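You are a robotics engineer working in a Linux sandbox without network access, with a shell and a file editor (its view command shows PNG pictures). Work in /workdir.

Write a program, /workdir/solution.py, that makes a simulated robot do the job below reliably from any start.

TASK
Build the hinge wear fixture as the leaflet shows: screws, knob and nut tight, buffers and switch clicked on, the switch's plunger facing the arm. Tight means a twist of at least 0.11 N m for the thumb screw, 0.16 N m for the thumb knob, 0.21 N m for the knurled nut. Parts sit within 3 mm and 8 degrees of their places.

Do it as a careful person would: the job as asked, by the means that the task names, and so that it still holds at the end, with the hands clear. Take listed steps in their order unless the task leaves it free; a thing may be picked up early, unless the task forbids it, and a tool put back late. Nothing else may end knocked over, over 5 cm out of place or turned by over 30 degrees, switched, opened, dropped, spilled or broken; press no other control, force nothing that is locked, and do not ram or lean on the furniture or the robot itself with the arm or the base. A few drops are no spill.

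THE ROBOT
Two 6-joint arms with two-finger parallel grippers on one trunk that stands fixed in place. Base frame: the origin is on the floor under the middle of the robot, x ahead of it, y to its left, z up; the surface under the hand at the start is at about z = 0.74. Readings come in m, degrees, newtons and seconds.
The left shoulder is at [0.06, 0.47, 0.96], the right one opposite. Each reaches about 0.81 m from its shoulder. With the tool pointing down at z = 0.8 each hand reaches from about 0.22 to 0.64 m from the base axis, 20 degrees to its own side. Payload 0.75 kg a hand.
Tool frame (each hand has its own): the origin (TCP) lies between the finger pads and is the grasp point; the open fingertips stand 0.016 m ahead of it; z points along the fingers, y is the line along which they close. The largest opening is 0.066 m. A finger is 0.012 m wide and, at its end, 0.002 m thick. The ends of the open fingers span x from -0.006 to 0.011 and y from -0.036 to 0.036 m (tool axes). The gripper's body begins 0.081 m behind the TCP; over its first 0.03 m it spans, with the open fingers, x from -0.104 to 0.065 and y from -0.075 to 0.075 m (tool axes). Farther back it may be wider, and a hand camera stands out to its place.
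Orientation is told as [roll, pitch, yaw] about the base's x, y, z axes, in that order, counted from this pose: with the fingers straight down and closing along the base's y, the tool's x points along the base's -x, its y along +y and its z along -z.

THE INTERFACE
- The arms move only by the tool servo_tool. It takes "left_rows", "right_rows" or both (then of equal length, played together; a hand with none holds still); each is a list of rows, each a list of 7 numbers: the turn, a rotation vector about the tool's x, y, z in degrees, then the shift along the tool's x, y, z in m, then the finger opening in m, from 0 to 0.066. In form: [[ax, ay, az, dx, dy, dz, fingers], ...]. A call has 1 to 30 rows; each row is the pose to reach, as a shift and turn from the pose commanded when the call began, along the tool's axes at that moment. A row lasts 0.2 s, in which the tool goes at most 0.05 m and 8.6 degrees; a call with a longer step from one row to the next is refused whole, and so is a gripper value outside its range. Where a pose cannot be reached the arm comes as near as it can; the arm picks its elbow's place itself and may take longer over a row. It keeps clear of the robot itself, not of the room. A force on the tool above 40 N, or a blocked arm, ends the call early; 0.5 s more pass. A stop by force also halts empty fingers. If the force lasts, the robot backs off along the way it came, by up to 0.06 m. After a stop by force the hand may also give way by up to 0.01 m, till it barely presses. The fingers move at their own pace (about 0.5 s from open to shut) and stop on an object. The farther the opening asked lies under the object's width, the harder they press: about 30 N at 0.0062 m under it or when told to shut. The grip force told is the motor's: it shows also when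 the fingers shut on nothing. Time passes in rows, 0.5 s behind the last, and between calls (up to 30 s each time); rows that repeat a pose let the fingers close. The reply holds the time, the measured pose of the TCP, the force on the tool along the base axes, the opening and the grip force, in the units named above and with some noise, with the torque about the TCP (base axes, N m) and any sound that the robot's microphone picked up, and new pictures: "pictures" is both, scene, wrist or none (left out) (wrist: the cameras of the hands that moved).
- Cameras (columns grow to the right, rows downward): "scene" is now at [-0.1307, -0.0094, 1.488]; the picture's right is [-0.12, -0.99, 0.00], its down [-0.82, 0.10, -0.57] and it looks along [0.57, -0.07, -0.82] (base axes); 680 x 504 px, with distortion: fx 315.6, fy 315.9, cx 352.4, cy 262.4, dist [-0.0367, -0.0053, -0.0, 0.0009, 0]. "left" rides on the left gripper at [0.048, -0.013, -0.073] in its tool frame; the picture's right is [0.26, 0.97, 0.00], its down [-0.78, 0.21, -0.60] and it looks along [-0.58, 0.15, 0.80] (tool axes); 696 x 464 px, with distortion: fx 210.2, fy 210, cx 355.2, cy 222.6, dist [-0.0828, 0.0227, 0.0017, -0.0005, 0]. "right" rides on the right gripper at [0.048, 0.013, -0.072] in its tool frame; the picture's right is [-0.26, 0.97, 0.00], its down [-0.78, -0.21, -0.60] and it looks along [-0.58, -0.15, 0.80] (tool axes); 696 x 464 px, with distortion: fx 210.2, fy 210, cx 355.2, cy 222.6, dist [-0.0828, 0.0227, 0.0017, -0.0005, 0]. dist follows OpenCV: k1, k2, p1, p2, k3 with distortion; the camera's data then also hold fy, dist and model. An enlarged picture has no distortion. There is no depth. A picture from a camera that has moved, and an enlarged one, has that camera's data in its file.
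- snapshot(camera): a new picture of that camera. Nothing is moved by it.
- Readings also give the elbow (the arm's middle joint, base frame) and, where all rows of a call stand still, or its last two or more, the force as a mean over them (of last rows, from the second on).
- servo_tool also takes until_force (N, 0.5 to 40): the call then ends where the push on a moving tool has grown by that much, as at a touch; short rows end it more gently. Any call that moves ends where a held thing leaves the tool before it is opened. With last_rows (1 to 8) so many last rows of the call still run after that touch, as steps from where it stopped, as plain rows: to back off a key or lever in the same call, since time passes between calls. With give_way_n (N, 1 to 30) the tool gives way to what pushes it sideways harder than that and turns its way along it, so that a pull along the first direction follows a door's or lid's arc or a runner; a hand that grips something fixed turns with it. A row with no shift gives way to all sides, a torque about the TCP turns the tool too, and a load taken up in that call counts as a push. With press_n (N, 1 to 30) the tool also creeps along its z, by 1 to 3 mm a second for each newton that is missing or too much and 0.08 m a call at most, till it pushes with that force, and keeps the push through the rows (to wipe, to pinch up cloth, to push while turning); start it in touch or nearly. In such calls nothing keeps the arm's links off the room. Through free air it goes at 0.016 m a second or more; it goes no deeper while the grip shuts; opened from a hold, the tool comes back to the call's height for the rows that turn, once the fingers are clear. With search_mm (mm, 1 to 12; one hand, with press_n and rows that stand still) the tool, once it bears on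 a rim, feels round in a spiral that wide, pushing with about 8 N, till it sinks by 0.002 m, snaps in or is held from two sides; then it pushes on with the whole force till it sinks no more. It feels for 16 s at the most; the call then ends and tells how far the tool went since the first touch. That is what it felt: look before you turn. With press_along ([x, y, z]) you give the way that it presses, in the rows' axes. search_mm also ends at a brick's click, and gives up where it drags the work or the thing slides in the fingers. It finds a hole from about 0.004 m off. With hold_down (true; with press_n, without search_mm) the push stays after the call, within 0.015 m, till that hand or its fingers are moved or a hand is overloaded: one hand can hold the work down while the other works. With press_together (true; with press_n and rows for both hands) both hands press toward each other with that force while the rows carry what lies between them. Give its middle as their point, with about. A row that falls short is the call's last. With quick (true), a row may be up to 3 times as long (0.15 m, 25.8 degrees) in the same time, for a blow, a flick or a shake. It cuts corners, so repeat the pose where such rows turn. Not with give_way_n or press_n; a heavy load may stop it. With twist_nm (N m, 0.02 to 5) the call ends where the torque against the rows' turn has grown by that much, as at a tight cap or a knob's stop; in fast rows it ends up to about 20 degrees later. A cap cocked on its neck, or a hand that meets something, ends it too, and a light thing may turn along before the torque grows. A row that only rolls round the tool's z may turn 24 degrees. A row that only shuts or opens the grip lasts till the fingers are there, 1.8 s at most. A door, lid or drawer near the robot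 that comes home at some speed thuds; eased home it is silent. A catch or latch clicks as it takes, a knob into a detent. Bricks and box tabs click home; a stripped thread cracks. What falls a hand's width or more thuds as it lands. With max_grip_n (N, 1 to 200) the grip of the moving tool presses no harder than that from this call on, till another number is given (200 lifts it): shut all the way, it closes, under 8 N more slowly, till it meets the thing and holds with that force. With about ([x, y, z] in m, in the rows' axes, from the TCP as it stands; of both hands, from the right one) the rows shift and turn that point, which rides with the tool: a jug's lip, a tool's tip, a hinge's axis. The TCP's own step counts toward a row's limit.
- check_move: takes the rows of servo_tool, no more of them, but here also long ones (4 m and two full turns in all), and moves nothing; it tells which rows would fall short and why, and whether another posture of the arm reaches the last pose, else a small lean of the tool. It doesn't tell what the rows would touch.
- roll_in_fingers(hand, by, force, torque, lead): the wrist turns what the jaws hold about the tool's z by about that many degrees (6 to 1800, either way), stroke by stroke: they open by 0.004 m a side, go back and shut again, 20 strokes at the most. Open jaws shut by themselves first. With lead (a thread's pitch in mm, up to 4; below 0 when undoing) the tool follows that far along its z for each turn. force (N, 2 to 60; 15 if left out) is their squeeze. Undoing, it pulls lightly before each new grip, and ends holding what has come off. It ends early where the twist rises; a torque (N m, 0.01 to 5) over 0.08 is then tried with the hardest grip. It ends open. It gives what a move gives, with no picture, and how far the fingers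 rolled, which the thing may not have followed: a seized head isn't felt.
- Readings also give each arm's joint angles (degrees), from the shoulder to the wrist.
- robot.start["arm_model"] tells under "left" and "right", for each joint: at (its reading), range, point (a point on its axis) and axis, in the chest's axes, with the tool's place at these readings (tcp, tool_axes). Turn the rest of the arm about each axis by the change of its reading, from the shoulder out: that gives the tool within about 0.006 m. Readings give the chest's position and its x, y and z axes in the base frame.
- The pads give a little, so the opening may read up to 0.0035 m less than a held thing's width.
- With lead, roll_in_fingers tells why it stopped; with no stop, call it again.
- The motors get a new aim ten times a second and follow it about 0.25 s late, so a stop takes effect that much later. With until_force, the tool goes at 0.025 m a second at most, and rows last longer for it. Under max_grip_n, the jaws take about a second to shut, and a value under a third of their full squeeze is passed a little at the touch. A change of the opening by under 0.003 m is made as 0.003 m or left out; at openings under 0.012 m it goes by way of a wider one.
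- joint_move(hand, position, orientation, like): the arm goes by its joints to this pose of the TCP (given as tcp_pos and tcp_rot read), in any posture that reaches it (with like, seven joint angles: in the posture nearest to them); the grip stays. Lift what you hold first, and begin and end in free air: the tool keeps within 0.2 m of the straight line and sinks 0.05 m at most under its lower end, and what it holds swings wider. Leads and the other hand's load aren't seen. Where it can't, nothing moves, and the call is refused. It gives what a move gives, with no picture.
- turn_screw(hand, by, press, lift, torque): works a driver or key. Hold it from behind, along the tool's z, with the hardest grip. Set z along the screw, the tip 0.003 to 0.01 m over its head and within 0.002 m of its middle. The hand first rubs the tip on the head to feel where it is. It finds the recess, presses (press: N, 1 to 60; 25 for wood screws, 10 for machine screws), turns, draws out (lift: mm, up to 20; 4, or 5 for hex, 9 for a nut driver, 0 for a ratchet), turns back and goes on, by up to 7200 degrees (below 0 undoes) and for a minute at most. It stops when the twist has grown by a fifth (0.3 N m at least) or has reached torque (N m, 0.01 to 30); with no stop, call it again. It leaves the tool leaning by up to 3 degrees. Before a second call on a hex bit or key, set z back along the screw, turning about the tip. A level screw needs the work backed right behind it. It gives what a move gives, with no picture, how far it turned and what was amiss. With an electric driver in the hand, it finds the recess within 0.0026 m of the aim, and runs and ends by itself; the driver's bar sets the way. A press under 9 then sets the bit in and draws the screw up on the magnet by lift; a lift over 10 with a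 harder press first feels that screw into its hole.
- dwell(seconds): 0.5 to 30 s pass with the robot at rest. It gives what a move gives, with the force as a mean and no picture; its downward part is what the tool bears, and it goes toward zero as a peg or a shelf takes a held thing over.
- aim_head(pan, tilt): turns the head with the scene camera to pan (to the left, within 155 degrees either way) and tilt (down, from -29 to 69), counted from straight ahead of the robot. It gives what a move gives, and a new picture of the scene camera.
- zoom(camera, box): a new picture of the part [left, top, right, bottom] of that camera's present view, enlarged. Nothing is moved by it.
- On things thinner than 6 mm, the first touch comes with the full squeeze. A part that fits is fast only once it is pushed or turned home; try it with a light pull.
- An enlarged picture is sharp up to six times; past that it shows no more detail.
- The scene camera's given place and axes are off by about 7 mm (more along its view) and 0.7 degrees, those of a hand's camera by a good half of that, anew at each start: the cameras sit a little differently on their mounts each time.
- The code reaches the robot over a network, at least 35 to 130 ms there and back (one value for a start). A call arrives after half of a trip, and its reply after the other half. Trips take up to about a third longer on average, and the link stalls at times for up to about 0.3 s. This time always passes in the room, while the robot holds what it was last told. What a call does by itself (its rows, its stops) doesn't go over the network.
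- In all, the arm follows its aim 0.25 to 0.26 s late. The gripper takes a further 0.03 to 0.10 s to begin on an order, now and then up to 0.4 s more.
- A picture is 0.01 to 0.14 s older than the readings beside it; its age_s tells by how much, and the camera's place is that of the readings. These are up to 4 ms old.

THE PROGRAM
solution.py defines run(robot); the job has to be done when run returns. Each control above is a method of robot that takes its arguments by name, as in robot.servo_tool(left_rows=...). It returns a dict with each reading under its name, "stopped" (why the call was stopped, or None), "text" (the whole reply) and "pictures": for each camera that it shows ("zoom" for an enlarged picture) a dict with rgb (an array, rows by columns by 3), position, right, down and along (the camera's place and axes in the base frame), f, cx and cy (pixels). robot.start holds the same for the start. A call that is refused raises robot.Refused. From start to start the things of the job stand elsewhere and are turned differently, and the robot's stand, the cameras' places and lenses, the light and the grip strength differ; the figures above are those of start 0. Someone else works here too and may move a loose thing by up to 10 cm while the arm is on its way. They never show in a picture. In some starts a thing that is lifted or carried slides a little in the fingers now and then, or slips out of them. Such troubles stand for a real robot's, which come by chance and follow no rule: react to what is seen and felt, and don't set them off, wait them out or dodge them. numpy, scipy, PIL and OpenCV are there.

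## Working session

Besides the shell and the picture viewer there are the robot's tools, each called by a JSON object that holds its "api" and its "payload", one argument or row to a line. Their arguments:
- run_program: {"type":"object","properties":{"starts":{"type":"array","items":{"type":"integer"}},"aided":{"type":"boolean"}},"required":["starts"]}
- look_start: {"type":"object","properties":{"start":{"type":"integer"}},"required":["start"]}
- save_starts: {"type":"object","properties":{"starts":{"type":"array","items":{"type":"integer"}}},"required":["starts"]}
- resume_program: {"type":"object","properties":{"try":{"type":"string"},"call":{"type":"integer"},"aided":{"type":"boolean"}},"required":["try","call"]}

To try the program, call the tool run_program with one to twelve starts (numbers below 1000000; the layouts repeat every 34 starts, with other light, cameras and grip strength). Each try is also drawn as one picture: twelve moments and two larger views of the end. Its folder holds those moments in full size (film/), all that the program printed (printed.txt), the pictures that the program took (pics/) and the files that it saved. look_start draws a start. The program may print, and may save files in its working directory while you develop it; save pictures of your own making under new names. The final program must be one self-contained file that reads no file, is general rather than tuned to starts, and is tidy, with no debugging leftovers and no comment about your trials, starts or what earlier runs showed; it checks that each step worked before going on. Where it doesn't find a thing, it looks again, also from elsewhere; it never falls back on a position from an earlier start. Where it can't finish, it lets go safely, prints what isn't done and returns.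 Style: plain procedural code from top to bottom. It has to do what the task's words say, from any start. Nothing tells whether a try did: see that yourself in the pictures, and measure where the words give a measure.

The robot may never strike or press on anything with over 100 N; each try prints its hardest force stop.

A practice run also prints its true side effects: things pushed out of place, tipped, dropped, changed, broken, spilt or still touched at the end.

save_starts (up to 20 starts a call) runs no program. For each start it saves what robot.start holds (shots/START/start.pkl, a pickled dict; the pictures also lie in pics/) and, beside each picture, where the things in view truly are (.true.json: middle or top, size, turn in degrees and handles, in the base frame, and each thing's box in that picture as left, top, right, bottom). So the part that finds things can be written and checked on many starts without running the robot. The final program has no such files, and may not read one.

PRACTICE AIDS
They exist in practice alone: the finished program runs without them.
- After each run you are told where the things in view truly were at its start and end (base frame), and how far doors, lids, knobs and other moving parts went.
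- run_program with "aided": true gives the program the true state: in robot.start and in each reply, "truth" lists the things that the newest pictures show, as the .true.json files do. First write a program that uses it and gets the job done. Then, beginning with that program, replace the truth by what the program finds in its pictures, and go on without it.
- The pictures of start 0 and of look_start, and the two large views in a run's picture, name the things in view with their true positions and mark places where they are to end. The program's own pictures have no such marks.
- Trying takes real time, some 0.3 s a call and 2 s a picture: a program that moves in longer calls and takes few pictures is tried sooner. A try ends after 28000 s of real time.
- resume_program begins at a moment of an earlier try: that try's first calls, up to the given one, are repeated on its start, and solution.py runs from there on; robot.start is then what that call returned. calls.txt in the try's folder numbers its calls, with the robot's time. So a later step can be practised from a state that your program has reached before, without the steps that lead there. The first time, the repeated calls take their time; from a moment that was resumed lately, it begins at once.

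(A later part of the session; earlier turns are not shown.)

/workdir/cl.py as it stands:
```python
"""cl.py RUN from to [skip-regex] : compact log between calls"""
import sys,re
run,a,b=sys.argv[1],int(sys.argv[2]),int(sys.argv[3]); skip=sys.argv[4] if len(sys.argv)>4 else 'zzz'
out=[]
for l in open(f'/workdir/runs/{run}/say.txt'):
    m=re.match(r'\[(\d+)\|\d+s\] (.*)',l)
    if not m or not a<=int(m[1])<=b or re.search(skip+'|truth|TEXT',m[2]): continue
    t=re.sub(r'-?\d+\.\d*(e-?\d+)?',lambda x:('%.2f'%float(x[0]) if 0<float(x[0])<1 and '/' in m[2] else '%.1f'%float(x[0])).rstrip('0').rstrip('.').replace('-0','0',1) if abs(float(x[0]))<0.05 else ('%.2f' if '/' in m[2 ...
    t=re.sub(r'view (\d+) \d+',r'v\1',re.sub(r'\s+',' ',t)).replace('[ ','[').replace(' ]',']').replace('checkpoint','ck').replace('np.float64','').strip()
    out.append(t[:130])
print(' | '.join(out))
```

{"api": "run_program", "payload": {
  "starts": [35,34,37,38,42,43,46,49,50,51,53,75],
  "aided": true
}}

```text
start 35: the program ran to its end; ended at 2480 s after 1349 calls; force stops 0; side effects: none; picture: runs/040_start35/film.png
truly, at the start (base frame, m): hinge fixture middle [0.626, 0.077, 0.775], turned -87.0 degrees; pin bracket middle [0.642, 0.309, 0.782], turned 110.0 degrees; thrust washer middle [0.424, 0.499, 0.758], turned -93.0 degrees; thrust bearing middle [0.345, 0.247, 0.747], turned 54.0 degrees; door arm middle [0.42, 0.1, 0.772], turned -92.0 degrees; flanged bush middle [0.617, 0.584, 0.749], turned 109.0 degrees; spacer sleeve middle [0.474, 0.155, 0.75], turned -1.0 degrees; top washer middle [0.421, 0.44, 0.758], turned -93.0 degrees; black load disc middle [0.51, -0.352, 0.746], turned -85.0 degrees; silver load disc middle [0.368, -0.113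, 0.746], turned -173.0 degrees; gold load disc middle [0.685, -0.301, 0.746], turned 178.0 degrees; thumb screw middle [0.377, 0.405, 0.749], turned 13.0 degrees; thumb screw middle [0.545, 0.505, 0.749], turned -32.0 degrees; thumb knob middle [0.504, 0.091, 0.748], turned -40.0 degrees; knurled nut middle [0.485, 0.034, 0.748], turned -106.0 degrees; count switch middle [0.571, -0.156, 0.753], turned -128.0 degrees
truly, at the end (base frame, m): hinge fixture middle [0.404, 0.045, 0.775], turned -92.0 degrees; pin bracket middle [0.407, 0.142, 0.822], turned -92.0 degrees; thrust washer middle [0.407, 0.119, 0.787], turned -159.0 degrees; thrust bearing middle [0.407, 0.119, 0.796], turned 66.0 degrees; door arm middle [0.404, 0.033, 0.836], turned -93.0 degrees; flanged bush middle [0.407, 0.119, 0.814], turned -160.0 degrees; spacer sleeve middle [0.407, 0.119, 0.833], turned 112.0 degrees; top washer middle [0.406, 0.119, 0.845], turned -59.0 degrees; black load disc middle [0.4, -0.042, 0.821], turned -12.0 degrees; silver load disc middle [0.4, -0.042, 0.833], turned 51.0 degrees; gold load disc middle [0.4, -0.042, 0.845], turned 132.0 degrees; thumb screw middle [0.429, 0.167, 0.787], turned -36.0 degrees; thumb screw middle [0.389, 0.169, 0.787], turned -155.0 degrees; thumb knob middle [0.406, 0.12, 0.856], turned 55.0 degrees; knurled nut middle [0.4, -0.042, 0.859], turned -16.0 degrees; count switch middle [0.45, 0.023, 0.8], turned -92.0 degrees
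Setback: stopped in row 6 (left hand): the held thing left the tool; the commanded pose is now the measured one

start 34: the program ran to its end; ended at 2419 s after 1331 calls; force stops 0; side effects: none; picture: runs/040_start34/film.png
truly, at the start (base frame, m): hinge fixture middle [0.505, 0.0, 0.775], turned -90.0 degrees; pin bracket middle [0.723, 0.274, 0.782], turned 116.0 degrees; thrust washer middle [0.37, 0.395, 0.758], turned -90.0 degrees; thrust bearing middle [0.426, 0.203, 0.755], turned -131.0 degrees; door arm middle [0.347, 0.059, 0.772], turned -68.0 degrees; flanged bush middle [0.31, 0.323, 0.749], turned -44.0 degrees; spacer sleeve middle [0.36, 0.469, 0.75], turned 175.0 degrees; top washer middle [0.37, 0.335, 0.758], turned -90.0 degrees; black load disc middle [0.499, -0.228, 0.746], turned -46.0 degrees; silver load disc middle [0.471, -0.461, 0.746], turned -124.0 degrees; gold load disc middle [0.32, -0.371, 0.746], turned 136.0 degrees; thumb screw middle [0.498, 0.379, 0.749], turned 20.0 degrees; thumb screw middle [0.301, 0.249, 0.749], turned -125.0 degrees; thumb knob middle [0.316, 0.196, 0.748], turned 75.0 degrees; knurled nut middle [0.319, -0.123, 0.748], turned -90.0 degrees; count switch middle [0.444, -0.362, 0.753], turned 4.0 degrees
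truly, at the end (base frame, m): hinge fixture middle [0.417, 0.0, 0.775], turned -92.0 degrees; pin bracket middle [0.421, 0.097, 0.822], turned -93.0 degrees; thrust washer middle [0.42, 0.075, 0.787], turned -17.0 degrees; thrust bearing middle [0.42, 0.076, 0.796], turned -28.0 degrees; door arm middle [0.417, -0.011, 0.836], turned -93.0 degrees; flanged bush middle [0.42, 0.075, 0.814], turned 20.0 degrees; spacer sleeve middle [0.42, 0.075, 0.833], turned -159.0 degrees; top washer middle [0.42, 0.075, 0.845], turned -18.0 degrees; black load disc middle [0.413, -0.085, 0.821], turned -35.0 degrees; silver load disc middle [0.413, -0.085, 0.833], turned -92.0 degrees; gold load disc middle [0.413, -0.085, 0.845], turned 134.0 degrees; thumb screw middle [0.442, 0.123, 0.787], turned 48.0 degrees; thumb screw middle [0.402, 0.124, 0.787], turned -179.0 degrees; thumb knob middle [0.42, 0.075, 0.856], turned -95.0 degrees; knurled nut middle [0.413, -0.085, 0.859], turned -15.0 degrees; count switch middle [0.463, -0.021, 0.8], turned -92.0 degrees
Setback: stopped in row 1 (left hand): the held thing left the tool; the commanded pose is now the measured one

start 37: the program ran to its end; ended at 2360 s after 1232 calls; force stops 0; side effects: none; picture: runs/040_start37/film.png
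truly, at the start (base frame, m): hinge fixture middle [0.505, -0.05, 0.775], turned -90.0 degrees; pin bracket middle [0.571, 0.281, 0.782], turned -108.0 degrees; thrust washer middle [0.398, 0.396, 0.758], turned -84.0 degrees; thrust bearing middle [0.37, 0.133, 0.747], turned -116.0 degrees; door arm middle [0.346, -0.032, 0.772], turned -95.0 degrees; flanged bush middle [0.462, 0.211, 0.757], turned 135.0 degrees; spacer sleeve middle [0.33, 0.261, 0.75], turned 84.0 degrees; top washer middle [0.404, 0.336, 0.758], turned -84.0 degrees; black load disc middle [0.45, -0.49, 0.746], turned 99.0 degrees; silver load disc middle [0.625, -0.305, 0.746], turned -96.0 degrees; gold load disc middle [0.593, -0.543, 0.746], turned 131.0 degrees; thumb screw middle [0.291, 0.401, 0.749], turned 107.0 degrees; thumb screw middle [0.319, 0.2, 0.749], turned -175.0 degrees; thumb knob middle [0.597, 0.192, 0.748], turned 56.0 degrees; knurled nut middle [0.42, -0.256, 0.748], turned -74.0 degrees; count switch middle [0.528, -0.287, 0.753], turned 178.0 degrees
truly, at the end (base frame, m): hinge fixture middle [0.405, -0.033, 0.775], turned -91.0 degrees; pin bracket middle [0.407, 0.064, 0.822], turned -91.0 degrees; thrust washer middle [0.398, 0.396, 0.758], turned -84.0 degrees; thrust bearing middle [0.499, 0.163, 0.747], turned 123.0 degrees; door arm middle [0.66, 0.365, 0.772], turned -59.0 degrees; flanged bush middle [0.462, 0.211, 0.757], turned 135.0 degrees; spacer sleeve middle [0.33, 0.261, 0.75], turned 84.0 degrees; top washer middle [0.404, 0.336, 0.758], turned -84.0 degrees; black load disc middle [0.45, -0.49, 0.746], turned 99.0 degrees; silver load disc middle [0.625, -0.305, 0.746], turned -96.0 degrees; gold load disc middle [0.593, -0.543, 0.746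], turned 131.0 degrees; thumb screw middle [0.428, 0.089, 0.787], turned 44.0 degrees; thumb screw middle [0.39, 0.089, 0.799], turned 119.0 degrees; thumb knob middle [0.597, 0.192, 0.748], turned 56.0 degrees; knurled nut middle [0.42, -0.256, 0.748], turned -74.0 degrees; count switch middle [0.528, -0.287, 0.753], turned 178.0 degrees
Setback: the second buffer is not where it was
Setback: the second screw turns without getting tight
Setback: the second screw turns without getting tight
Setback: the second screw is nowhere to be seen
Setback: the second screw is nowhere to be seen
Not done: second screw, thrust washer, bearing, door arm, bush, sleeve, top washer, knob, black disc, silver disc, gold disc, nut, switch, first buffer, second buffer

start 38: the program ran to its end; ended at 2944 s after 1592 calls; force stops 0; side effects: none; picture: runs/040_start38/film.png
truly, at the start (base frame, m): hinge fixture middle [0.56, 0.063, 0.775], turned 90.0 degrees; pin bracket middle [0.712, 0.268, 0.782], turned -105.0 degrees; thrust washer middle [0.417, 0.484, 0.758], turned -89.0 degrees; thrust bearing middle [0.605, 0.53, 0.747], turned 20.0 degrees; door arm middle [0.426, 0.127, 0.772], turned -80.0 degrees; flanged bush middle [0.607, 0.286, 0.749], turned -48.0 degrees; spacer sleeve middle [0.452, 0.567, 0.75], turned -79.0 degrees; top washer middle [0.418, 0.424, 0.758], turned -89.0 degrees; black load disc middle [0.536, -0.441, 0.746], turned -170.0 degrees; silver load disc middle [0.403, -0.198, 0.746], turned 45.0 degrees; gold load disc middle [0.441, -0.12, 0.746], turned -108.0 degrees; thumb screw middle [0.561, 0.478, 0.749], turned 131.0 degrees; thumb screw middle [0.334, 0.383, 0.749], turned 59.0 degrees; thumb knob middle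 [0.546, 0.343, 0.748], turned -47.0 degrees; knurled nut middle [0.404, -0.047, 0.748], turned 88.0 degrees; count switch middle [0.341, 0.031, 0.753], turned -43.0 degrees
truly, at the end (base frame, m): hinge fixture middle [0.402, 0.056, 0.775], turned 91.0 degrees; pin bracket middle [0.405, -0.041, 0.822], turned 91.0 degrees; thrust washer middle [0.404, -0.019, 0.787], turned -15.0 degrees; thrust bearing middle [0.404, -0.019, 0.796], turned -52.0 degrees; door arm middle [0.402, 0.066, 0.836], turned 91.0 degrees; flanged bush middle [0.404, -0.019, 0.814], turned -105.0 degrees; spacer sleeve middle [0.404, -0.019, 0.833], turned 148.0 degrees; top washer middle [0.404, -0.019, 0.845], turned -160.0 degrees; black load disc middle [0.4, 0.141, 0.821], turned 163.0 degrees; silver load disc middle [0.4, 0.141, 0.833], turned -12.0 degrees; gold load disc middle [0.401, 0.141, 0.845], turned 149.0 degrees; thumb screw middle [0.385, -0.067, 0.787], turned 159.0 degrees; thumb screw middle [0.425, -0.066, 0.787], turned 180.0 degrees; thumb knob middle [0.404, -0.019, 0.856], turned -127.0 degrees; knurled nut middle [0.401, 0.141, 0.859], turned 156.0 degrees; count switch middle [0.355, 0.075, 0.8], turned 91.0 degrees
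Setback: the second buffer does not go on

start 42: the program ran to its end; ended at 2812 s after 1450 calls; force stops 0; side effects: none; picture: runs/040_start42/film.png
truly, at the start (base frame, m): hinge fixture middle [0.622, 0.051, 0.775], turned 93.0 degrees; pin bracket middle [0.624, 0.292, 0.782], turned -2.0 degrees; thrust washer middle [0.438, 0.425, 0.758], turned -92.0 degrees; thrust bearing middle [0.402, 0.196, 0.747], turned -89.0 degrees; door arm middle [0.423, 0.059, 0.772], turned 67.0 degrees; flanged bush middle [0.356, 0.27, 0.749], turned -43.0 degrees; spacer sleeve middle [0.368, 0.382, 0.75], turned -155.0 degrees; top washer middle [0.436, 0.365, 0.758], turned -92.0 degrees; black load disc middle [0.49, -0.449, 0.746], turned 21.0 degrees; silver load disc middle [0.518, -0.201, 0.746], turned 73.0 degrees; gold load disc middle [0.675, -0.397, 0.746], turned 166.0 degrees; thumb screw middle [0.576, 0.352, 0.749], turned -40.0 degrees; thumb screw middle [0.594, 0.443, 0.749], turned -66.0 degrees; thumb knob middle [0.582, 0.554, 0.748], turned 22.0 degrees; knurled nut middle [0.545, -0.315, 0.748], turned 163.0 degrees; count switch middle [0.432, -0.086, 0.753], turned 101.0 degrees
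truly, at the end (base frame, m): hinge fixture middle [0.399, 0.022, 0.775], turned 92.0 degrees; pin bracket middle [0.402, -0.075, 0.822], turned 92.0 degrees; thrust washer middle [0.401, -0.052, 0.787], turned -169.0 degrees; thrust bearing middle [0.401, -0.053, 0.796], turned 101.0 degrees; door arm middle [0.398, 0.034, 0.836], turned 91.0 degrees; flanged bush middle [0.4, -0.052, 0.814], turned -111.0 degrees; spacer sleeve middle [0.401, -0.052, 0.833], turned -138.0 degrees; top washer middle [0.401, -0.053, 0.845], turned 172.0 degrees; black load disc middle [0.396, 0.109, 0.821], turned -10.0 degrees; silver load disc middle [0.396, 0.109, 0.833], turned 16.0 degrees; gold load disc middle [0.396, 0.109, 0.845], turned -170.0 degrees; thumb screw middle [0.383, -0.102, 0.787], turned 150.0 degrees; thumb screw middle [0.423, -0.1, 0.787], turned -69.0 degrees; thumb knob middle [0.401, -0.053, 0.856], turned -47.0 degrees; knurled nut middle [0.396, 0.109, 0.859], turned 120.0 degrees; count switch middle [0.351, 0.04, 0.8], turned 93.0 degrees
Setback: stopped in row 7 (right hand): the held thing left the tool; the commanded pose is now the measured one

start 43: the program ran to its end; ended at 2372 s after 1289 calls; force stops 0; side effects: none; picture: runs/040_start43/film.png
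truly, at the start (base frame, m): hinge fixture middle [0.505, -0.05, 0.775], turned -90.0 degrees; pin bracket middle [0.658, 0.201, 0.782], turned 139.0 degrees; thrust washer middle [0.382, 0.328, 0.758], turned -91.0 degrees; thrust bearing middle [0.534, 0.351, 0.747], turned 119.0 degrees; door arm middle [0.368, -0.079, 0.772], turned -76.0 degrees; flanged bush middle [0.491, 0.28, 0.749], turned 8.0 degrees; spacer sleeve middle [0.333, 0.098, 0.75], turned 157.0 degrees; top washer middle [0.381, 0.268, 0.758], turned -91.0 degrees; black load disc middle [0.447, -0.303, 0.746], turned -27.0 degrees; silver load disc middle [0.614, -0.283, 0.746], turned 156.0 degrees; gold load disc middle [0.438, -0.44, 0.746], turned -129.0 degrees; thumb screw middle [0.32, 0.29, 0.749], turned 174.0 degrees; thumb screw middle [0.319, 0.417, 0.749], turned -147.0 degrees; thumb knob middle [0.537, 0.191, 0.748], turned -93.0 degrees; knurled nut middle [0.344, -0.239, 0.748], turned -173.0 degrees; count switch middle [0.585, -0.397, 0.753], turned 106.0 degrees
truly, at the end (base frame, m): hinge fixture middle [0.404, -0.041, 0.775], turned -91.0 degrees; pin bracket middle [0.406, 0.056, 0.822], turned -91.0 degrees; thrust washer middle [0.406, 0.034, 0.787], turned -155.0 degrees; thrust bearing middle [0.405, 0.035, 0.796], turned 103.0 degrees; door arm middle [0.404, -0.052, 0.836], turned -92.0 degrees; flanged bush middle [0.406, 0.034, 0.814], turned 156.0 degrees; spacer sleeve middle [0.406, 0.034, 0.833], turned -86.0 degrees; top washer middle [0.406, 0.034, 0.845], turned 130.0 degrees; black load disc middle [0.402, -0.127, 0.821], turned -120.0 degrees; silver load disc middle [0.401, -0.127, 0.833], turned 78.0 degrees; gold load disc middle [0.402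, -0.126, 0.845], turned -86.0 degrees; thumb screw middle [0.387, 0.082, 0.787], turned -156.0 degrees; thumb screw middle [0.427, 0.081, 0.787], turned 23.0 degrees; thumb knob middle [0.405, 0.034, 0.856], turned -13.0 degrees; knurled nut middle [0.401, -0.127, 0.859], turned 177.0 degrees; count switch middle [0.451, -0.062, 0.8], turned -91.0 degrees

start 46: the program ran to its end; ended at 2841 s after 1517 calls; force stops 0; side effects: none; picture: runs/040_start46/film.png
truly, at the start (base frame, m): hinge fixture middle [0.575, 0.071, 0.775], turned 80.0 degrees; pin bracket middle [0.535, 0.302, 0.782], turned -88.0 degrees; thrust washer middle [0.37, 0.445, 0.758], turned -90.0 degrees; thrust bearing middle [0.309, 0.373, 0.747], turned 150.0 degrees; door arm middle [0.394, 0.019, 0.772], turned -110.0 degrees; flanged bush middle [0.641, 0.336, 0.749], turned 107.0 degrees; spacer sleeve middle [0.477, 0.374, 0.75], turned 72.0 degrees; top washer middle [0.37, 0.385, 0.758], turned -90.0 degrees; black load disc middle [0.435, -0.187, 0.746], turned 119.0 degrees; silver load disc middle [0.539, -0.171, 0.746], turned 119.0 degrees; gold load disc middle [0.641, -0.146, 0.746], turned -60.0 degrees; thumb screw middle [0.467, 0.298, 0.749], turned -116.0 degrees; thumb screw middle [0.415, 0.487, 0.749], turned -29.0 degrees; thumb knob middle [0.482, 0.505, 0.748], turned -11.0 degrees; knurled nut middle [0.598, -0.401, 0.748], turned 156.0 degrees; count switch middle [0.563, -0.46, 0.753], turned 175.0 degrees
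truly, at the end (base frame, m): hinge fixture middle [0.396, 0.032, 0.775], turned 89.0 degrees; pin bracket middle [0.394, -0.065, 0.822], turned 90.0 degrees; thrust washer middle [0.394, -0.043, 0.787], turned -173.0 degrees; thrust bearing middle [0.394, -0.043, 0.796], turned 7.0 degrees; door arm middle [0.396, 0.043, 0.836], turned 89.0 degrees; flanged bush middle [0.394, -0.043, 0.814], turned 16.0 degrees; spacer sleeve middle [0.394, -0.043, 0.833], turned -51.0 degrees; top washer middle [0.394, -0.043, 0.845], turned -173.0 degrees; black load disc middle [0.397, 0.119, 0.821], turned 59.0 degrees; silver load disc middle [0.397, 0.118, 0.833], turned 102.0 degrees; gold load disc middle [0.397, 0.118, 0.845], turned 13.0 degrees; thumb screw middle [0.374, -0.091, 0.787], turned 175.0 degrees; thumb screw middle [0.414, -0.091, 0.787], turned -115.0 degrees; thumb knob middle [0.394, -0.043, 0.856], turned -86.0 degrees; knurled nut middle [0.397, 0.118, 0.859], turned 127.0 degrees; count switch middle [0.349, 0.052, 0.8], turned 90.0 degrees
Setback: stopped in row 4 (left hand): the held thing left the tool; the commanded pose is now the measured one
Setback: the first screw is not where it was

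start 49: the program ran to its end; ended at 2108 s after 1111 calls; force stops 0; side effects: none; picture: runs/040_start49/film.png
truly, at the start (base frame, m): hinge fixture middle [0.455, -0.05, 0.775], turned -90.0 degrees; pin bracket middle [0.481, 0.18, 0.782], turned -161.0 degrees; thrust washer middle [0.308, 0.35, 0.758], turned -94.0 degrees; thrust bearing middle [0.365, 0.212, 0.755], turned 83.0 degrees; door arm middle [0.268, 0.013, 0.772], turned -83.0 degrees; flanged bush middle [0.387, 0.47, 0.749], turned 94.0 degrees; spacer sleeve middle [0.579, 0.158, 0.75], turned 48.0 degrees; top washer middle [0.303, 0.29, 0.758], turned -94.0 degrees; black load disc middle [0.41, -0.32, 0.746], turned 96.0 degrees; silver load disc middle [0.417, -0.603, 0.746], turned -166.0 degrees; gold load disc middle [0.673, -0.398, 0.746], turned 67.0 degrees; thumb screw middle [0.489, 0.322, 0.749], turned -99.0 degrees; thumb screw middle [0.233, 0.195, 0.749], turned 30.0 degrees; thumb knob middle [0.56, 0.301, 0.748], turned -24.0 degrees; knurled nut middle [0.339, -0.506, 0.748], turned -76.0 degrees; count switch middle [0.299, -0.302, 0.753], turned -102.0 degrees
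truly, at the end (base frame, m): hinge fixture middle [0.411, -0.034, 0.775], turned -91.0 degrees; pin bracket middle [0.412, 0.063, 0.822], turned -91.0 degrees; thrust washer middle [0.411, 0.041, 0.787], turned 158.0 degrees; thrust bearing middle [0.412, 0.041, 0.796], turned 22.0 degrees; door arm middle [0.411, -0.045, 0.836], turned -92.0 degrees; flanged bush middle [0.412, 0.041, 0.814], turned 156.0 degrees; spacer sleeve middle [0.412, 0.041, 0.833], turned 78.0 degrees; top washer middle [0.412, 0.041, 0.845], turned -67.0 degrees; black load disc middle [0.408, -0.12, 0.821], turned -41.0 degrees; silver load disc middle [0.409, -0.12, 0.833], turned -153.0 degrees; gold load disc middle [0.409, -0.12, 0.845], turned -176.0 degrees; thumb screw middle [0.393, 0.089, 0.787], turned -36.0 degrees; thumb screw middle [0.433, 0.088, 0.787], turned 27.0 degrees; thumb knob middle [0.412, 0.041, 0.856], turned 98.0 degrees; knurled nut middle [0.409, -0.12, 0.859], turned -149.0 degrees; count switch middle [0.458, -0.055, 0.8], turned -91.0 degrees

start 50: the program ran to its end; ended at 2555 s after 1472 calls; force stops 0; side effects: none; picture: runs/040_start50/film.png
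truly, at the start (base frame, m): hinge fixture middle [0.505, 0.05, 0.775], turned -90.0 degrees; pin bracket middle [0.6, 0.334, 0.782], turned 99.0 degrees; thrust washer middle [0.37, 0.445, 0.758], turned -90.0 degrees; thrust bearing middle [0.514, 0.538, 0.747], turned -86.0 degrees; door arm middle [0.344, 0.009, 0.772], turned -122.0 degrees; flanged bush middle [0.544, 0.248, 0.749], turned 0.0 degrees; spacer sleeve middle [0.312, 0.383, 0.75], turned 71.0 degrees; top washer middle [0.37, 0.385, 0.758], turned -90.0 degrees; black load disc middle [0.434, -0.25, 0.746], turned 36.0 degrees; silver load disc middle [0.608, -0.433, 0.746], turned 6.0 degrees; gold load disc middle [0.354, -0.161, 0.746], turned 34.0 degrees; thumb screw middle [0.407, 0.208, 0.749], turned 77.0 degrees; thumb screw middle [0.387, 0.132, 0.749], turned -80.0 degrees; thumb knob middle [0.508, 0.377, 0.748], turned 145.0 degrees; knurled nut middle [0.622, -0.026, 0.748], turned -56.0 degrees; count switch middle [0.636, -0.169, 0.753], turned -98.0 degrees
truly, at the end (base frame, m): hinge fixture middle [0.396, 0.04, 0.775], turned -92.0 degrees; pin bracket middle [0.399, 0.138, 0.822], turned -92.0 degrees; thrust washer middle [0.398, 0.115, 0.787], turned -15.0 degrees; thrust bearing middle [0.398, 0.116, 0.796], turned 122.0 degrees; door arm middle [0.396, 0.03, 0.836], turned -92.0 degrees; flanged bush middle [0.399, 0.115, 0.814], turned 73.0 degrees; spacer sleeve middle [0.399, 0.115, 0.833], turned -85.0 degrees; top washer middle [0.399, 0.115, 0.845], turned 177.0 degrees; black load disc middle [0.393, -0.046, 0.821], turned 64.0 degrees; silver load disc middle [0.393, -0.045, 0.833], turned -87.0 degrees; gold load disc middle [0.392, -0.046, 0.845],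 turned 31.0 degrees; thumb screw middle [0.42, 0.162, 0.787], turned 21.0 degrees; thumb screw middle [0.38, 0.164, 0.787], turned 31.0 degrees; thumb knob middle [0.398, 0.116, 0.856], turned -91.0 degrees; knurled nut middle [0.393, -0.045, 0.859], turned -115.0 degrees; count switch middle [0.443, 0.019, 0.8], turned -92.0 degrees
Setback: the nut does not go on

start 51: the program ran to its end; ended at 2538 s after 1307 calls; force stops 1, the hardest at 40 N; side effects: none; picture: runs/040_start51/film.png
truly, at the start (base frame, m): hinge fixture middle [0.505, 0.05, 0.775], turned -90.0 degrees; pin bracket middle [0.5, 0.322, 0.782], turned 110.0 degrees; thrust washer middle [0.333, 0.468, 0.758], turned -96.0 degrees; thrust bearing middle [0.361, 0.2, 0.747], turned 83.0 degrees; door arm middle [0.389, 0.015, 0.772], turned -89.0 degrees; flanged bush middle [0.648, 0.17, 0.749], turned 168.0 degrees; spacer sleeve middle [0.327, 0.253, 0.748], turned -12.0 degrees; top washer middle [0.326, 0.408, 0.758], turned -96.0 degrees; black load disc middle [0.518, -0.173, 0.746], turned 100.0 degrees; silver load disc middle [0.634, 0.05, 0.746], turned -133.0 degrees; gold load disc middle [0.344, -0.474, 0.746], turned 148.0 degrees; thumb screw middle [0.608, 0.124, 0.749], turned -177.0 degrees; thumb screw middle [0.621, 0.328, 0.749], turned -66.0 degrees; thumb knob middle [0.415, 0.437, 0.751], turned 68.0 degrees; knurled nut middle [0.49, -0.291, 0.748], turned -19.0 degrees; count switch middle [0.398, -0.144, 0.753], turned -96.0 degrees
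truly, at the end (base frame, m): hinge fixture middle [0.403, 0.038, 0.775], turned -91.0 degrees; pin bracket middle [0.405, 0.135, 0.822], turned -91.0 degrees; thrust washer middle [0.405, 0.113, 0.787], turned -85.0 degrees; thrust bearing middle [0.404, 0.114, 0.796], turned -158.0 degrees; door arm middle [0.403, 0.027, 0.836], turned -92.0 degrees; flanged bush middle [0.405, 0.113, 0.814], turned -160.0 degrees; spacer sleeve middle [0.405, 0.113, 0.833], turned 96.0 degrees; top washer middle [0.405, 0.113, 0.845], turned -51.0 degrees; black load disc middle [0.4, -0.048, 0.821], turned 85.0 degrees; silver load disc middle [0.4, -0.048, 0.833], turned 180.0 degrees; gold load disc middle [0.4, -0.048, 0.845], turned 148.0 degrees; thumb screw middle [0.386, 0.162, 0.787], turned 9.0 degrees; thumb screw middle [0.426, 0.161, 0.787], turned 5.0 degrees; thumb knob middle [0.405, 0.113, 0.856], turned -5.0 degrees; knurled nut middle [0.4, -0.048, 0.859], turned -143.0 degrees; count switch middle [0.449, 0.017, 0.8], turned -91.0 degrees

start 53: the program ran to its end; ended at 2786 s after 1433 calls; force stops 0; side effects: none; picture: runs/040_start53/film.png
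truly, at the start (base frame, m): hinge fixture middle [0.568, 0.022, 0.775], turned 102.0 degrees; pin bracket middle [0.582, 0.425, 0.782], turned 90.0 degrees; thrust washer middle [0.422, 0.434, 0.758], turned -87.0 degrees; thrust bearing middle [0.358, 0.3, 0.747], turned 172.0 degrees; door arm middle [0.421, 0.064, 0.772], turned -93.0 degrees; flanged bush middle [0.697, 0.238, 0.749], turned 1.0 degrees; spacer sleeve middle [0.497, 0.503, 0.75], turned 51.0 degrees; top washer middle [0.425, 0.374, 0.758], turned -87.0 degrees; black load disc middle [0.546, -0.295, 0.746], turned 5.0 degrees; silver load disc middle [0.427, -0.274, 0.746], turned 58.0 degrees; gold load disc middle [0.646, -0.307, 0.746], turned 142.0 degrees; thumb screw middle [0.434, 0.493, 0.749], turned 3.0 degrees; thumb screw middle [0.345, 0.066, 0.749], turned -19.0 degrees; thumb knob middle [0.551, 0.257, 0.748], turned -61.0 degrees; knurled nut middle [0.504, -0.21, 0.748], turned 135.0 degrees; count switch middle [0.411, -0.146, 0.753], turned 155.0 degrees
truly, at the end (base frame, m): hinge fixture middle [0.408, 0.012, 0.775], turned 93.0 degrees; pin bracket middle [0.413, -0.085, 0.822], turned 93.0 degrees; thrust washer middle [0.412, -0.063, 0.787], turned 26.0 degrees; thrust bearing middle [0.412, -0.063, 0.796], turned 71.0 degrees; door arm middle [0.407, 0.023, 0.836], turned 92.0 degrees; flanged bush middle [0.411, -0.062, 0.814], turned -66.0 degrees; spacer sleeve middle [0.411, -0.063, 0.833], turned -71.0 degrees; top washer middle [0.411, -0.063, 0.845], turned 66.0 degrees; black load disc middle [0.404, 0.098, 0.821], turned -10.0 degrees; silver load disc middle [0.404, 0.098, 0.833], turned 17.0 degrees; gold load disc middle [0.404, 0.098, 0.845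], turned -109.0 degrees; thumb screw middle [0.395, -0.112, 0.787], turned 158.0 degrees; thumb screw middle [0.435, -0.109, 0.787], turned -6.0 degrees; thumb knob middle [0.412, -0.063, 0.856], turned -175.0 degrees; knurled nut middle [0.404, 0.098, 0.859], turned 78.0 degrees; count switch middle [0.36, 0.03, 0.8], turned 93.0 degrees
Setback: the bracket does not sit on its seat

start 75: the program ran to its end; ended at 2781 s after 1418 calls; force stops 0; side effects: none; picture: runs/040_start75/film.png
truly, at the start (base frame, m): hinge fixture middle [0.571, 0.05, 0.775], turned 102.0 degrees; pin bracket middle [0.579, 0.307, 0.782], turned 103.0 degrees; thrust washer middle [0.357, 0.51, 0.758], turned -92.0 degrees; thrust bearing middle [0.34, 0.575, 0.747], turned -164.0 degrees; door arm middle [0.388, 0.141, 0.772], turned 109.0 degrees; flanged bush middle [0.581, 0.47, 0.749], turned 62.0 degrees; spacer sleeve middle [0.288, 0.454, 0.75], turned -24.0 degrees; top washer middle [0.354, 0.45, 0.758], turned -92.0 degrees; black load disc middle [0.403, -0.15, 0.746], turned 100.0 degrees; silver load disc middle [0.609, -0.171, 0.746], turned 56.0 degrees; gold load disc middle [0.324, -0.085, 0.746], turned -42.0 degrees; thumb screw middle [0.314, 0.377, 0.754], turned 82.0 degrees; thumb screw middle [0.291, 0.061, 0.749], turned 89.0 degrees; thumb knob middle [0.487, 0.411, 0.748], turned -80.0 degrees; knurled nut middle [0.549, -0.292, 0.748], turned 57.0 degrees; count switch middle [0.478, -0.305, 0.753], turned 144.0 degrees
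truly, at the end (base frame, m): hinge fixture middle [0.405, 0.024, 0.775], turned 92.0 degrees; pin bracket middle [0.408, -0.073, 0.822], turned 92.0 degrees; thrust washer middle [0.408, -0.051, 0.787], turned 71.0 degrees; thrust bearing middle [0.408, -0.052, 0.796], turned 2.0 degrees; door arm middle [0.404, 0.034, 0.836], turned 92.0 degrees; flanged bush middle [0.407, -0.051, 0.814], turned -7.0 degrees; spacer sleeve middle [0.407, -0.051, 0.833], turned -156.0 degrees; top washer middle [0.407, -0.051, 0.845], turned -2.0 degrees; black load disc middle [0.402, 0.109, 0.821], turned 133.0 degrees; silver load disc middle [0.402, 0.109, 0.833], turned 118.0 degrees; gold load disc middle [0.402, 0.109, 0.845], turned -26.0 degrees; thumb screw middle [0.43, -0.098, 0.787], turned -100.0 degrees; thumb screw middle [0.39, -0.099, 0.787], turned -41.0 degrees; thumb knob middle [0.407, -0.051, 0.856], turned 152.0 degrees; knurled nut middle [0.402, 0.109, 0.859], turned -58.0 degrees; count switch middle [0.357, 0.042, 0.8], turned 93.0 degrees
Setback: the door arm is not where it was
```

```bash
cd /workdir; python odd.py 040 | sed 's/ | [0-9]* v[0-9]* \(spot\|check\) \(first\|second\) screw 0.[56][0-9]\/[0-9]*//g' | fold -w 230
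```

```text
040_start34 [270, 163, 150, 43, 36, 44, 73, 32, 34, 99, 42, 76, 33, 100, 49, 51, 31] 
    225 slip [1, -2, 2, -5, 0, 32] | 227 SB stopped in row 1 (left hand): the held t | 265 2 goes bracket | 422 v68 check first screw 0.44/190 | 428 v70 check first screw 0.48/179 | 679 slip [0, 0, 0, -1, 0, 7] | 1057 2 goes silve
r disc 
040_start35 [321, 192, 133, 41, 36, 42, 54, 32, 32, 88, 42, 35, 36, 97, 61, 50, 52] 
    90 SB stopped in row 6 (left hand): the held t | 1254 slip [0, -7, 0, 2, 0, 2]
040_start37 [227, 140] 
    95 slip [0, 0, 0, -2, 0, 6] | 108 v28 spot second buffer 0.00/262 | 108 SB the second buffer is not where it was | 654 SB the second screw turns without getting t | 673 v70 check second screw 0.36/171 | 678 v72 check second sc
rew 0.37/174 | 972 SB the second screw turns without getting t | 991 v78 check second screw 0.27/169 | 996 v80 check second screw 0.35/178 | 1001 v82 check second screw 0.28/179 | 1013 missing ['second screw'] weak [('second buffe
r', n | 1023 missing ['second screw'] weak [] odd [] | 1033 missing ['second screw'] weak [] odd [] | 1043 missing ['second screw'] weak [] odd [] | 1053 missing ['second screw'] weak [] odd [] | 1066 missing ['second screw'] weak
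 [] odd [] | 1076 missing ['second screw'] weak [] odd [] | 1087 missing ['second screw'] weak [] odd [] | 1099 missing ['second screw'] weak [] odd [] | 1099 SB the second screw is nowhere to be seen | 1114 missing ['second screw
'] weak [('second buffer', n | 1119 v94 check second screw 0.38/177 | 1124 v96 check second screw 0.35/129 | 1129 v98 check second screw 0.32/163 | 1140 missing ['second screw'] weak [('second buffer', n | 1150 missing ['second sc
rew'] weak [] odd [] | 1160 missing ['second screw'] weak [] odd [] | 1170 missing ['second screw'] weak [] odd [] | 1180 missing ['second screw'] weak [] odd [] | 1193 missing ['second screw'] weak [] odd [] | 1203 missing ['seco
nd screw'] weak [] odd [] | 1214 missing ['second screw'] weak [] odd [] | 1226 missing ['second screw'] weak [] odd [] | 1226 SB the second screw is nowhere to be seen
040_start38 [275, 169, 199, 47, 44, 39, 96, 41, 30, 108, 42, 42, 34, 94, 43, 59, 225] 
    316 v66 spot first screw 0.59/204 | 642 fixture moved [-3.0, -3.0] | 785 v106 hold bush 0.27/250 | 865 press36 | 1512 SB the second buffer does not go on | 1559 5 goes second buffer 
040_start42 [321, 150, 194, 40, 46, 39, 72, 37, 28, 98, 39, 40, 61, 96, 57, 59, 68] 
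    718 slip [0, 0, 0, 0, 0, 5] | 1024 fixture moved [-2.0, -3.0] | 1115 SB stopped in row 7 (right hand): the held 
040_start43 [216, 163, 139, 45, 43, 39, 70, 47, 35, 121, 43, 39, 37, 94, 60, 44, 49] 
    79 missing ['gold disc'] weak [('second buffer', np.f | 130 missing ['gold disc'] weak [('second buffer', np.f
040_start46 [269, 235, 173, 46, 41, 42, 102, 43, 34, 110, 43, 43, 39, 112, 56, 53, 71] 
    171 SB stopped in row 4 (left hand): the held t | 274 v52 spot first screw 0.13/205 | 274 SB the first screw is not where it was | 503 fixture moved [-3.0, -2.0] | 695 fixture moved [2.0, 3.0] | 818 v114 hold bush 0.49/239 | 1
094 fixture moved [-2.0, -3.0]
040_start49 [148, 157, 137, 46, 36, 39, 35, 35, 32, 100, 36, 32, 39, 93, 53, 43, 45] 
    335 v60 spot second screw 0.55/211 | 575 slip [0, 4, 0, 0, 0, 0] | 579 slip [0, -5, 0, 0, 0, 0]
040_start50 [222, 140, 234, 45, 34, 36, 58, 41, 36, 97, 44, 34, 35, 241, 70, 59, 41] 
    1123 v169 seat fixture 0.42/12 | 1155 v172 seat fixture 0.40/15 | 1182 SB the nut does not go on | 1228 5 goes nut 
040_start51 [227, 147, 158, 37, 40, 38, 73, 78, 34, 92, 40, 43, 41, 99, 56, 54, 45] 
    256 STOP | 793 2 goes sleeve
040_start53 [338, 208, 153, 45, 35, 44, 67, 42, 33, 102, 50, 34, 33, 96, 56, 50, 42] 
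    274 SB the bracket does not sit on its seat
040_start75 [293, 153, 183, 42, 49, 55, 86, 44, 30, 94, 37, 36, 36, 103, 52, 49, 71] 
    79 v24 spot door arm 0.60/395 | 81 v25 spot door arm 0.57/420 | 81 SB the door arm is not where it was | 1388 v214 seat fixture 0.55/442
```

```bash
cd /workdir; c=$(grep -m1 "mounted first screw" runs/040_start37/say.txt | sed 's/.* //'); python cl.py 040_start37 $c $((c+95)) 'stroke|   at' | fold -w 220 | head -12; grep -n "check second\|spot second\|table;" runs/040_start37/say.txt | cut -c1-130 | tail -24
```

```text
v58 check first screw 0.67/177 | check first screw [-0.2 0.7 0.1 0.8 -1.7 -0.7] | ck mounted first screw 367 | route second screw left final tilt 30.0 60.0 grip [0 0 22.0] costs [3.5 3.3 0] | v59 spot second screw 0.73/2
53 | spot [0.5 0.6 0.1] [0 -0.2 2.9] at [332.5 198.5 10.1] 90.0 | v60 spot second screw 0.70/220 | spot [0.2 -0.1 0] [0 0.1 0] at [332.7 198.4 10.1] 90.0 | settle [-1.4 0.3 -0.7] | settle [1.5 0 0.1] | settle [-0.7 1.1 -
0.4] | slipped? 0.6 0.6 | v61 hold second screw 0.62/137 | hold gap 17.7 turn [0 0.6 -0.1] shift [0.2 0 0] | ck fetched second screw 381 | lookout 70 40 from vertical 39.0 cost 12.7 | slipped? 0.6 0.6 | v62 hold second s
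crew 0.57/136 | hold gap 17.5 turn [-0.1 -0.5 -0.1] shift [0.5 0 0.4] | v63 seat fixture 0.99/144 | fixture [-0.1 0.2 0.8] [0.2 -0.1 -0.1] | v64 seat bracket 0.90/247 | base [-0.9 -0.4 0.1] strain 1.4 | settle [-0.2 -0.1
 0.5] | down 7 [0.1 0 7.9] [-4.0, 12.1, 4.5] | down 1.5 [-0.2 -0.1 2.8] [-4.7, 11.1, 4.4] | ck on second screw 393 | v65 seat fixture 1.00/275 | fixture [0 -0.1 0] [0 0 0] | v66 check second screw 0.65/132 | check second
 screw [0.2 0.2 0 -0.3 1.3 -2.2] | ck put second screw 398 | tighten left -25 60 | v67 spot second screw 0.62/154 | spot [1.2 0.2 -1.9] [0.1 -0.1 0] at [388.7 87.1 45.8] 0 | settle [-0.6 -0.5 0.5] | settle [0 0.4 -0.7]
622:[1023|2658s] view 84 table; missing ['second screw'] weak [] odd []
623:[1033|2666s] view 85 table; missing ['second screw'] weak [] odd []
624:[1043|2674s] view 86 table; missing ['second screw'] weak [] odd []
625:[1053|2683s] view 87 table; missing ['second screw'] weak [] odd []
626:[1066|2697s] view 88 table; missing ['second screw'] weak [] odd []
627:[1076|2705s] view 89 table; missing ['second screw'] weak [] odd []
628:[1087|2719s] view 90 table; missing ['second screw'] weak [] odd []
629:[1099|2735s] view 91 table; missing ['second screw'] weak [] odd []
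632:[1114|2770s] view 92 table; missing ['second screw'] weak [('second buffer', np.float64(1.25))] odd []
636:[1119|2784s] view 94 1119 check second screw 0.38/177
637:[1119|2784s] check second screw [-0.96 -0.71 -0.11 -0.09 -1.05  8.21]
640:[1124|2792s] view 96 1124 check second screw 0.35/129
641:[1124|2792s] check second screw [-0.18  0.6   0.   -0.05  0.37 -2.65]
644:[1129|2799s] view 98 1129 check second screw 0.32/163
645:[1129|2799s] check second screw [-0.26 -0.65 -0.03 -0.21  1.78 -0.51]
646:[1140|2829s] view 99 table; missing ['second screw'] weak [('second buffer', np.float64(1.26))] odd []
647:[1150|2847s] view 100 table; missing ['second screw'] weak [] odd []
648:[1160|2855s] view 101 table; missing ['second screw'] weak [] odd []
649:[1170|2864s] view 102 table; missing ['second screw'] weak [] odd []
650:[1180|2872s] view 103 table; missing ['second screw'] weak [] odd []
651:[1193|2885s] view 104 table; missing ['second screw'] weak [] odd []
652:[1203|2894s] view 105 table; missing ['second screw'] weak [] odd []
653:[1214|2908s] view 106 table; missing ['second screw'] weak [] odd []
654:[1226|2923s] view 107 table; missing ['second screw'] weak [] odd []
```

```bash
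cd /workdir; ls; wc -l src/p*.py; ls runs | tail -15; nproc
```

```text
bak
cl.py
dev
lg.py
lt.py
mont.py
odd.py
pics
runs
sb.py
shots
solution.py
src
start0
vw.py
  134 src/p1_geom.py
  102 src/p2_shapes.py
  148 src/p3_fit.py
  243 src/p4_arm.py
  121 src/p5_calib.py
  254 src/p6_plan.py
  251 src/p7_survey.py
  303 src/p8_handle.py
  508 src/p9_job.py
 2064 total
039_start48
039_start52
039_start9
040_start34
040_start35
040_start37
040_start38
040_start42
040_start43
040_start46
040_start49
040_start50
040_start51
040_start53
040_start75
2
```

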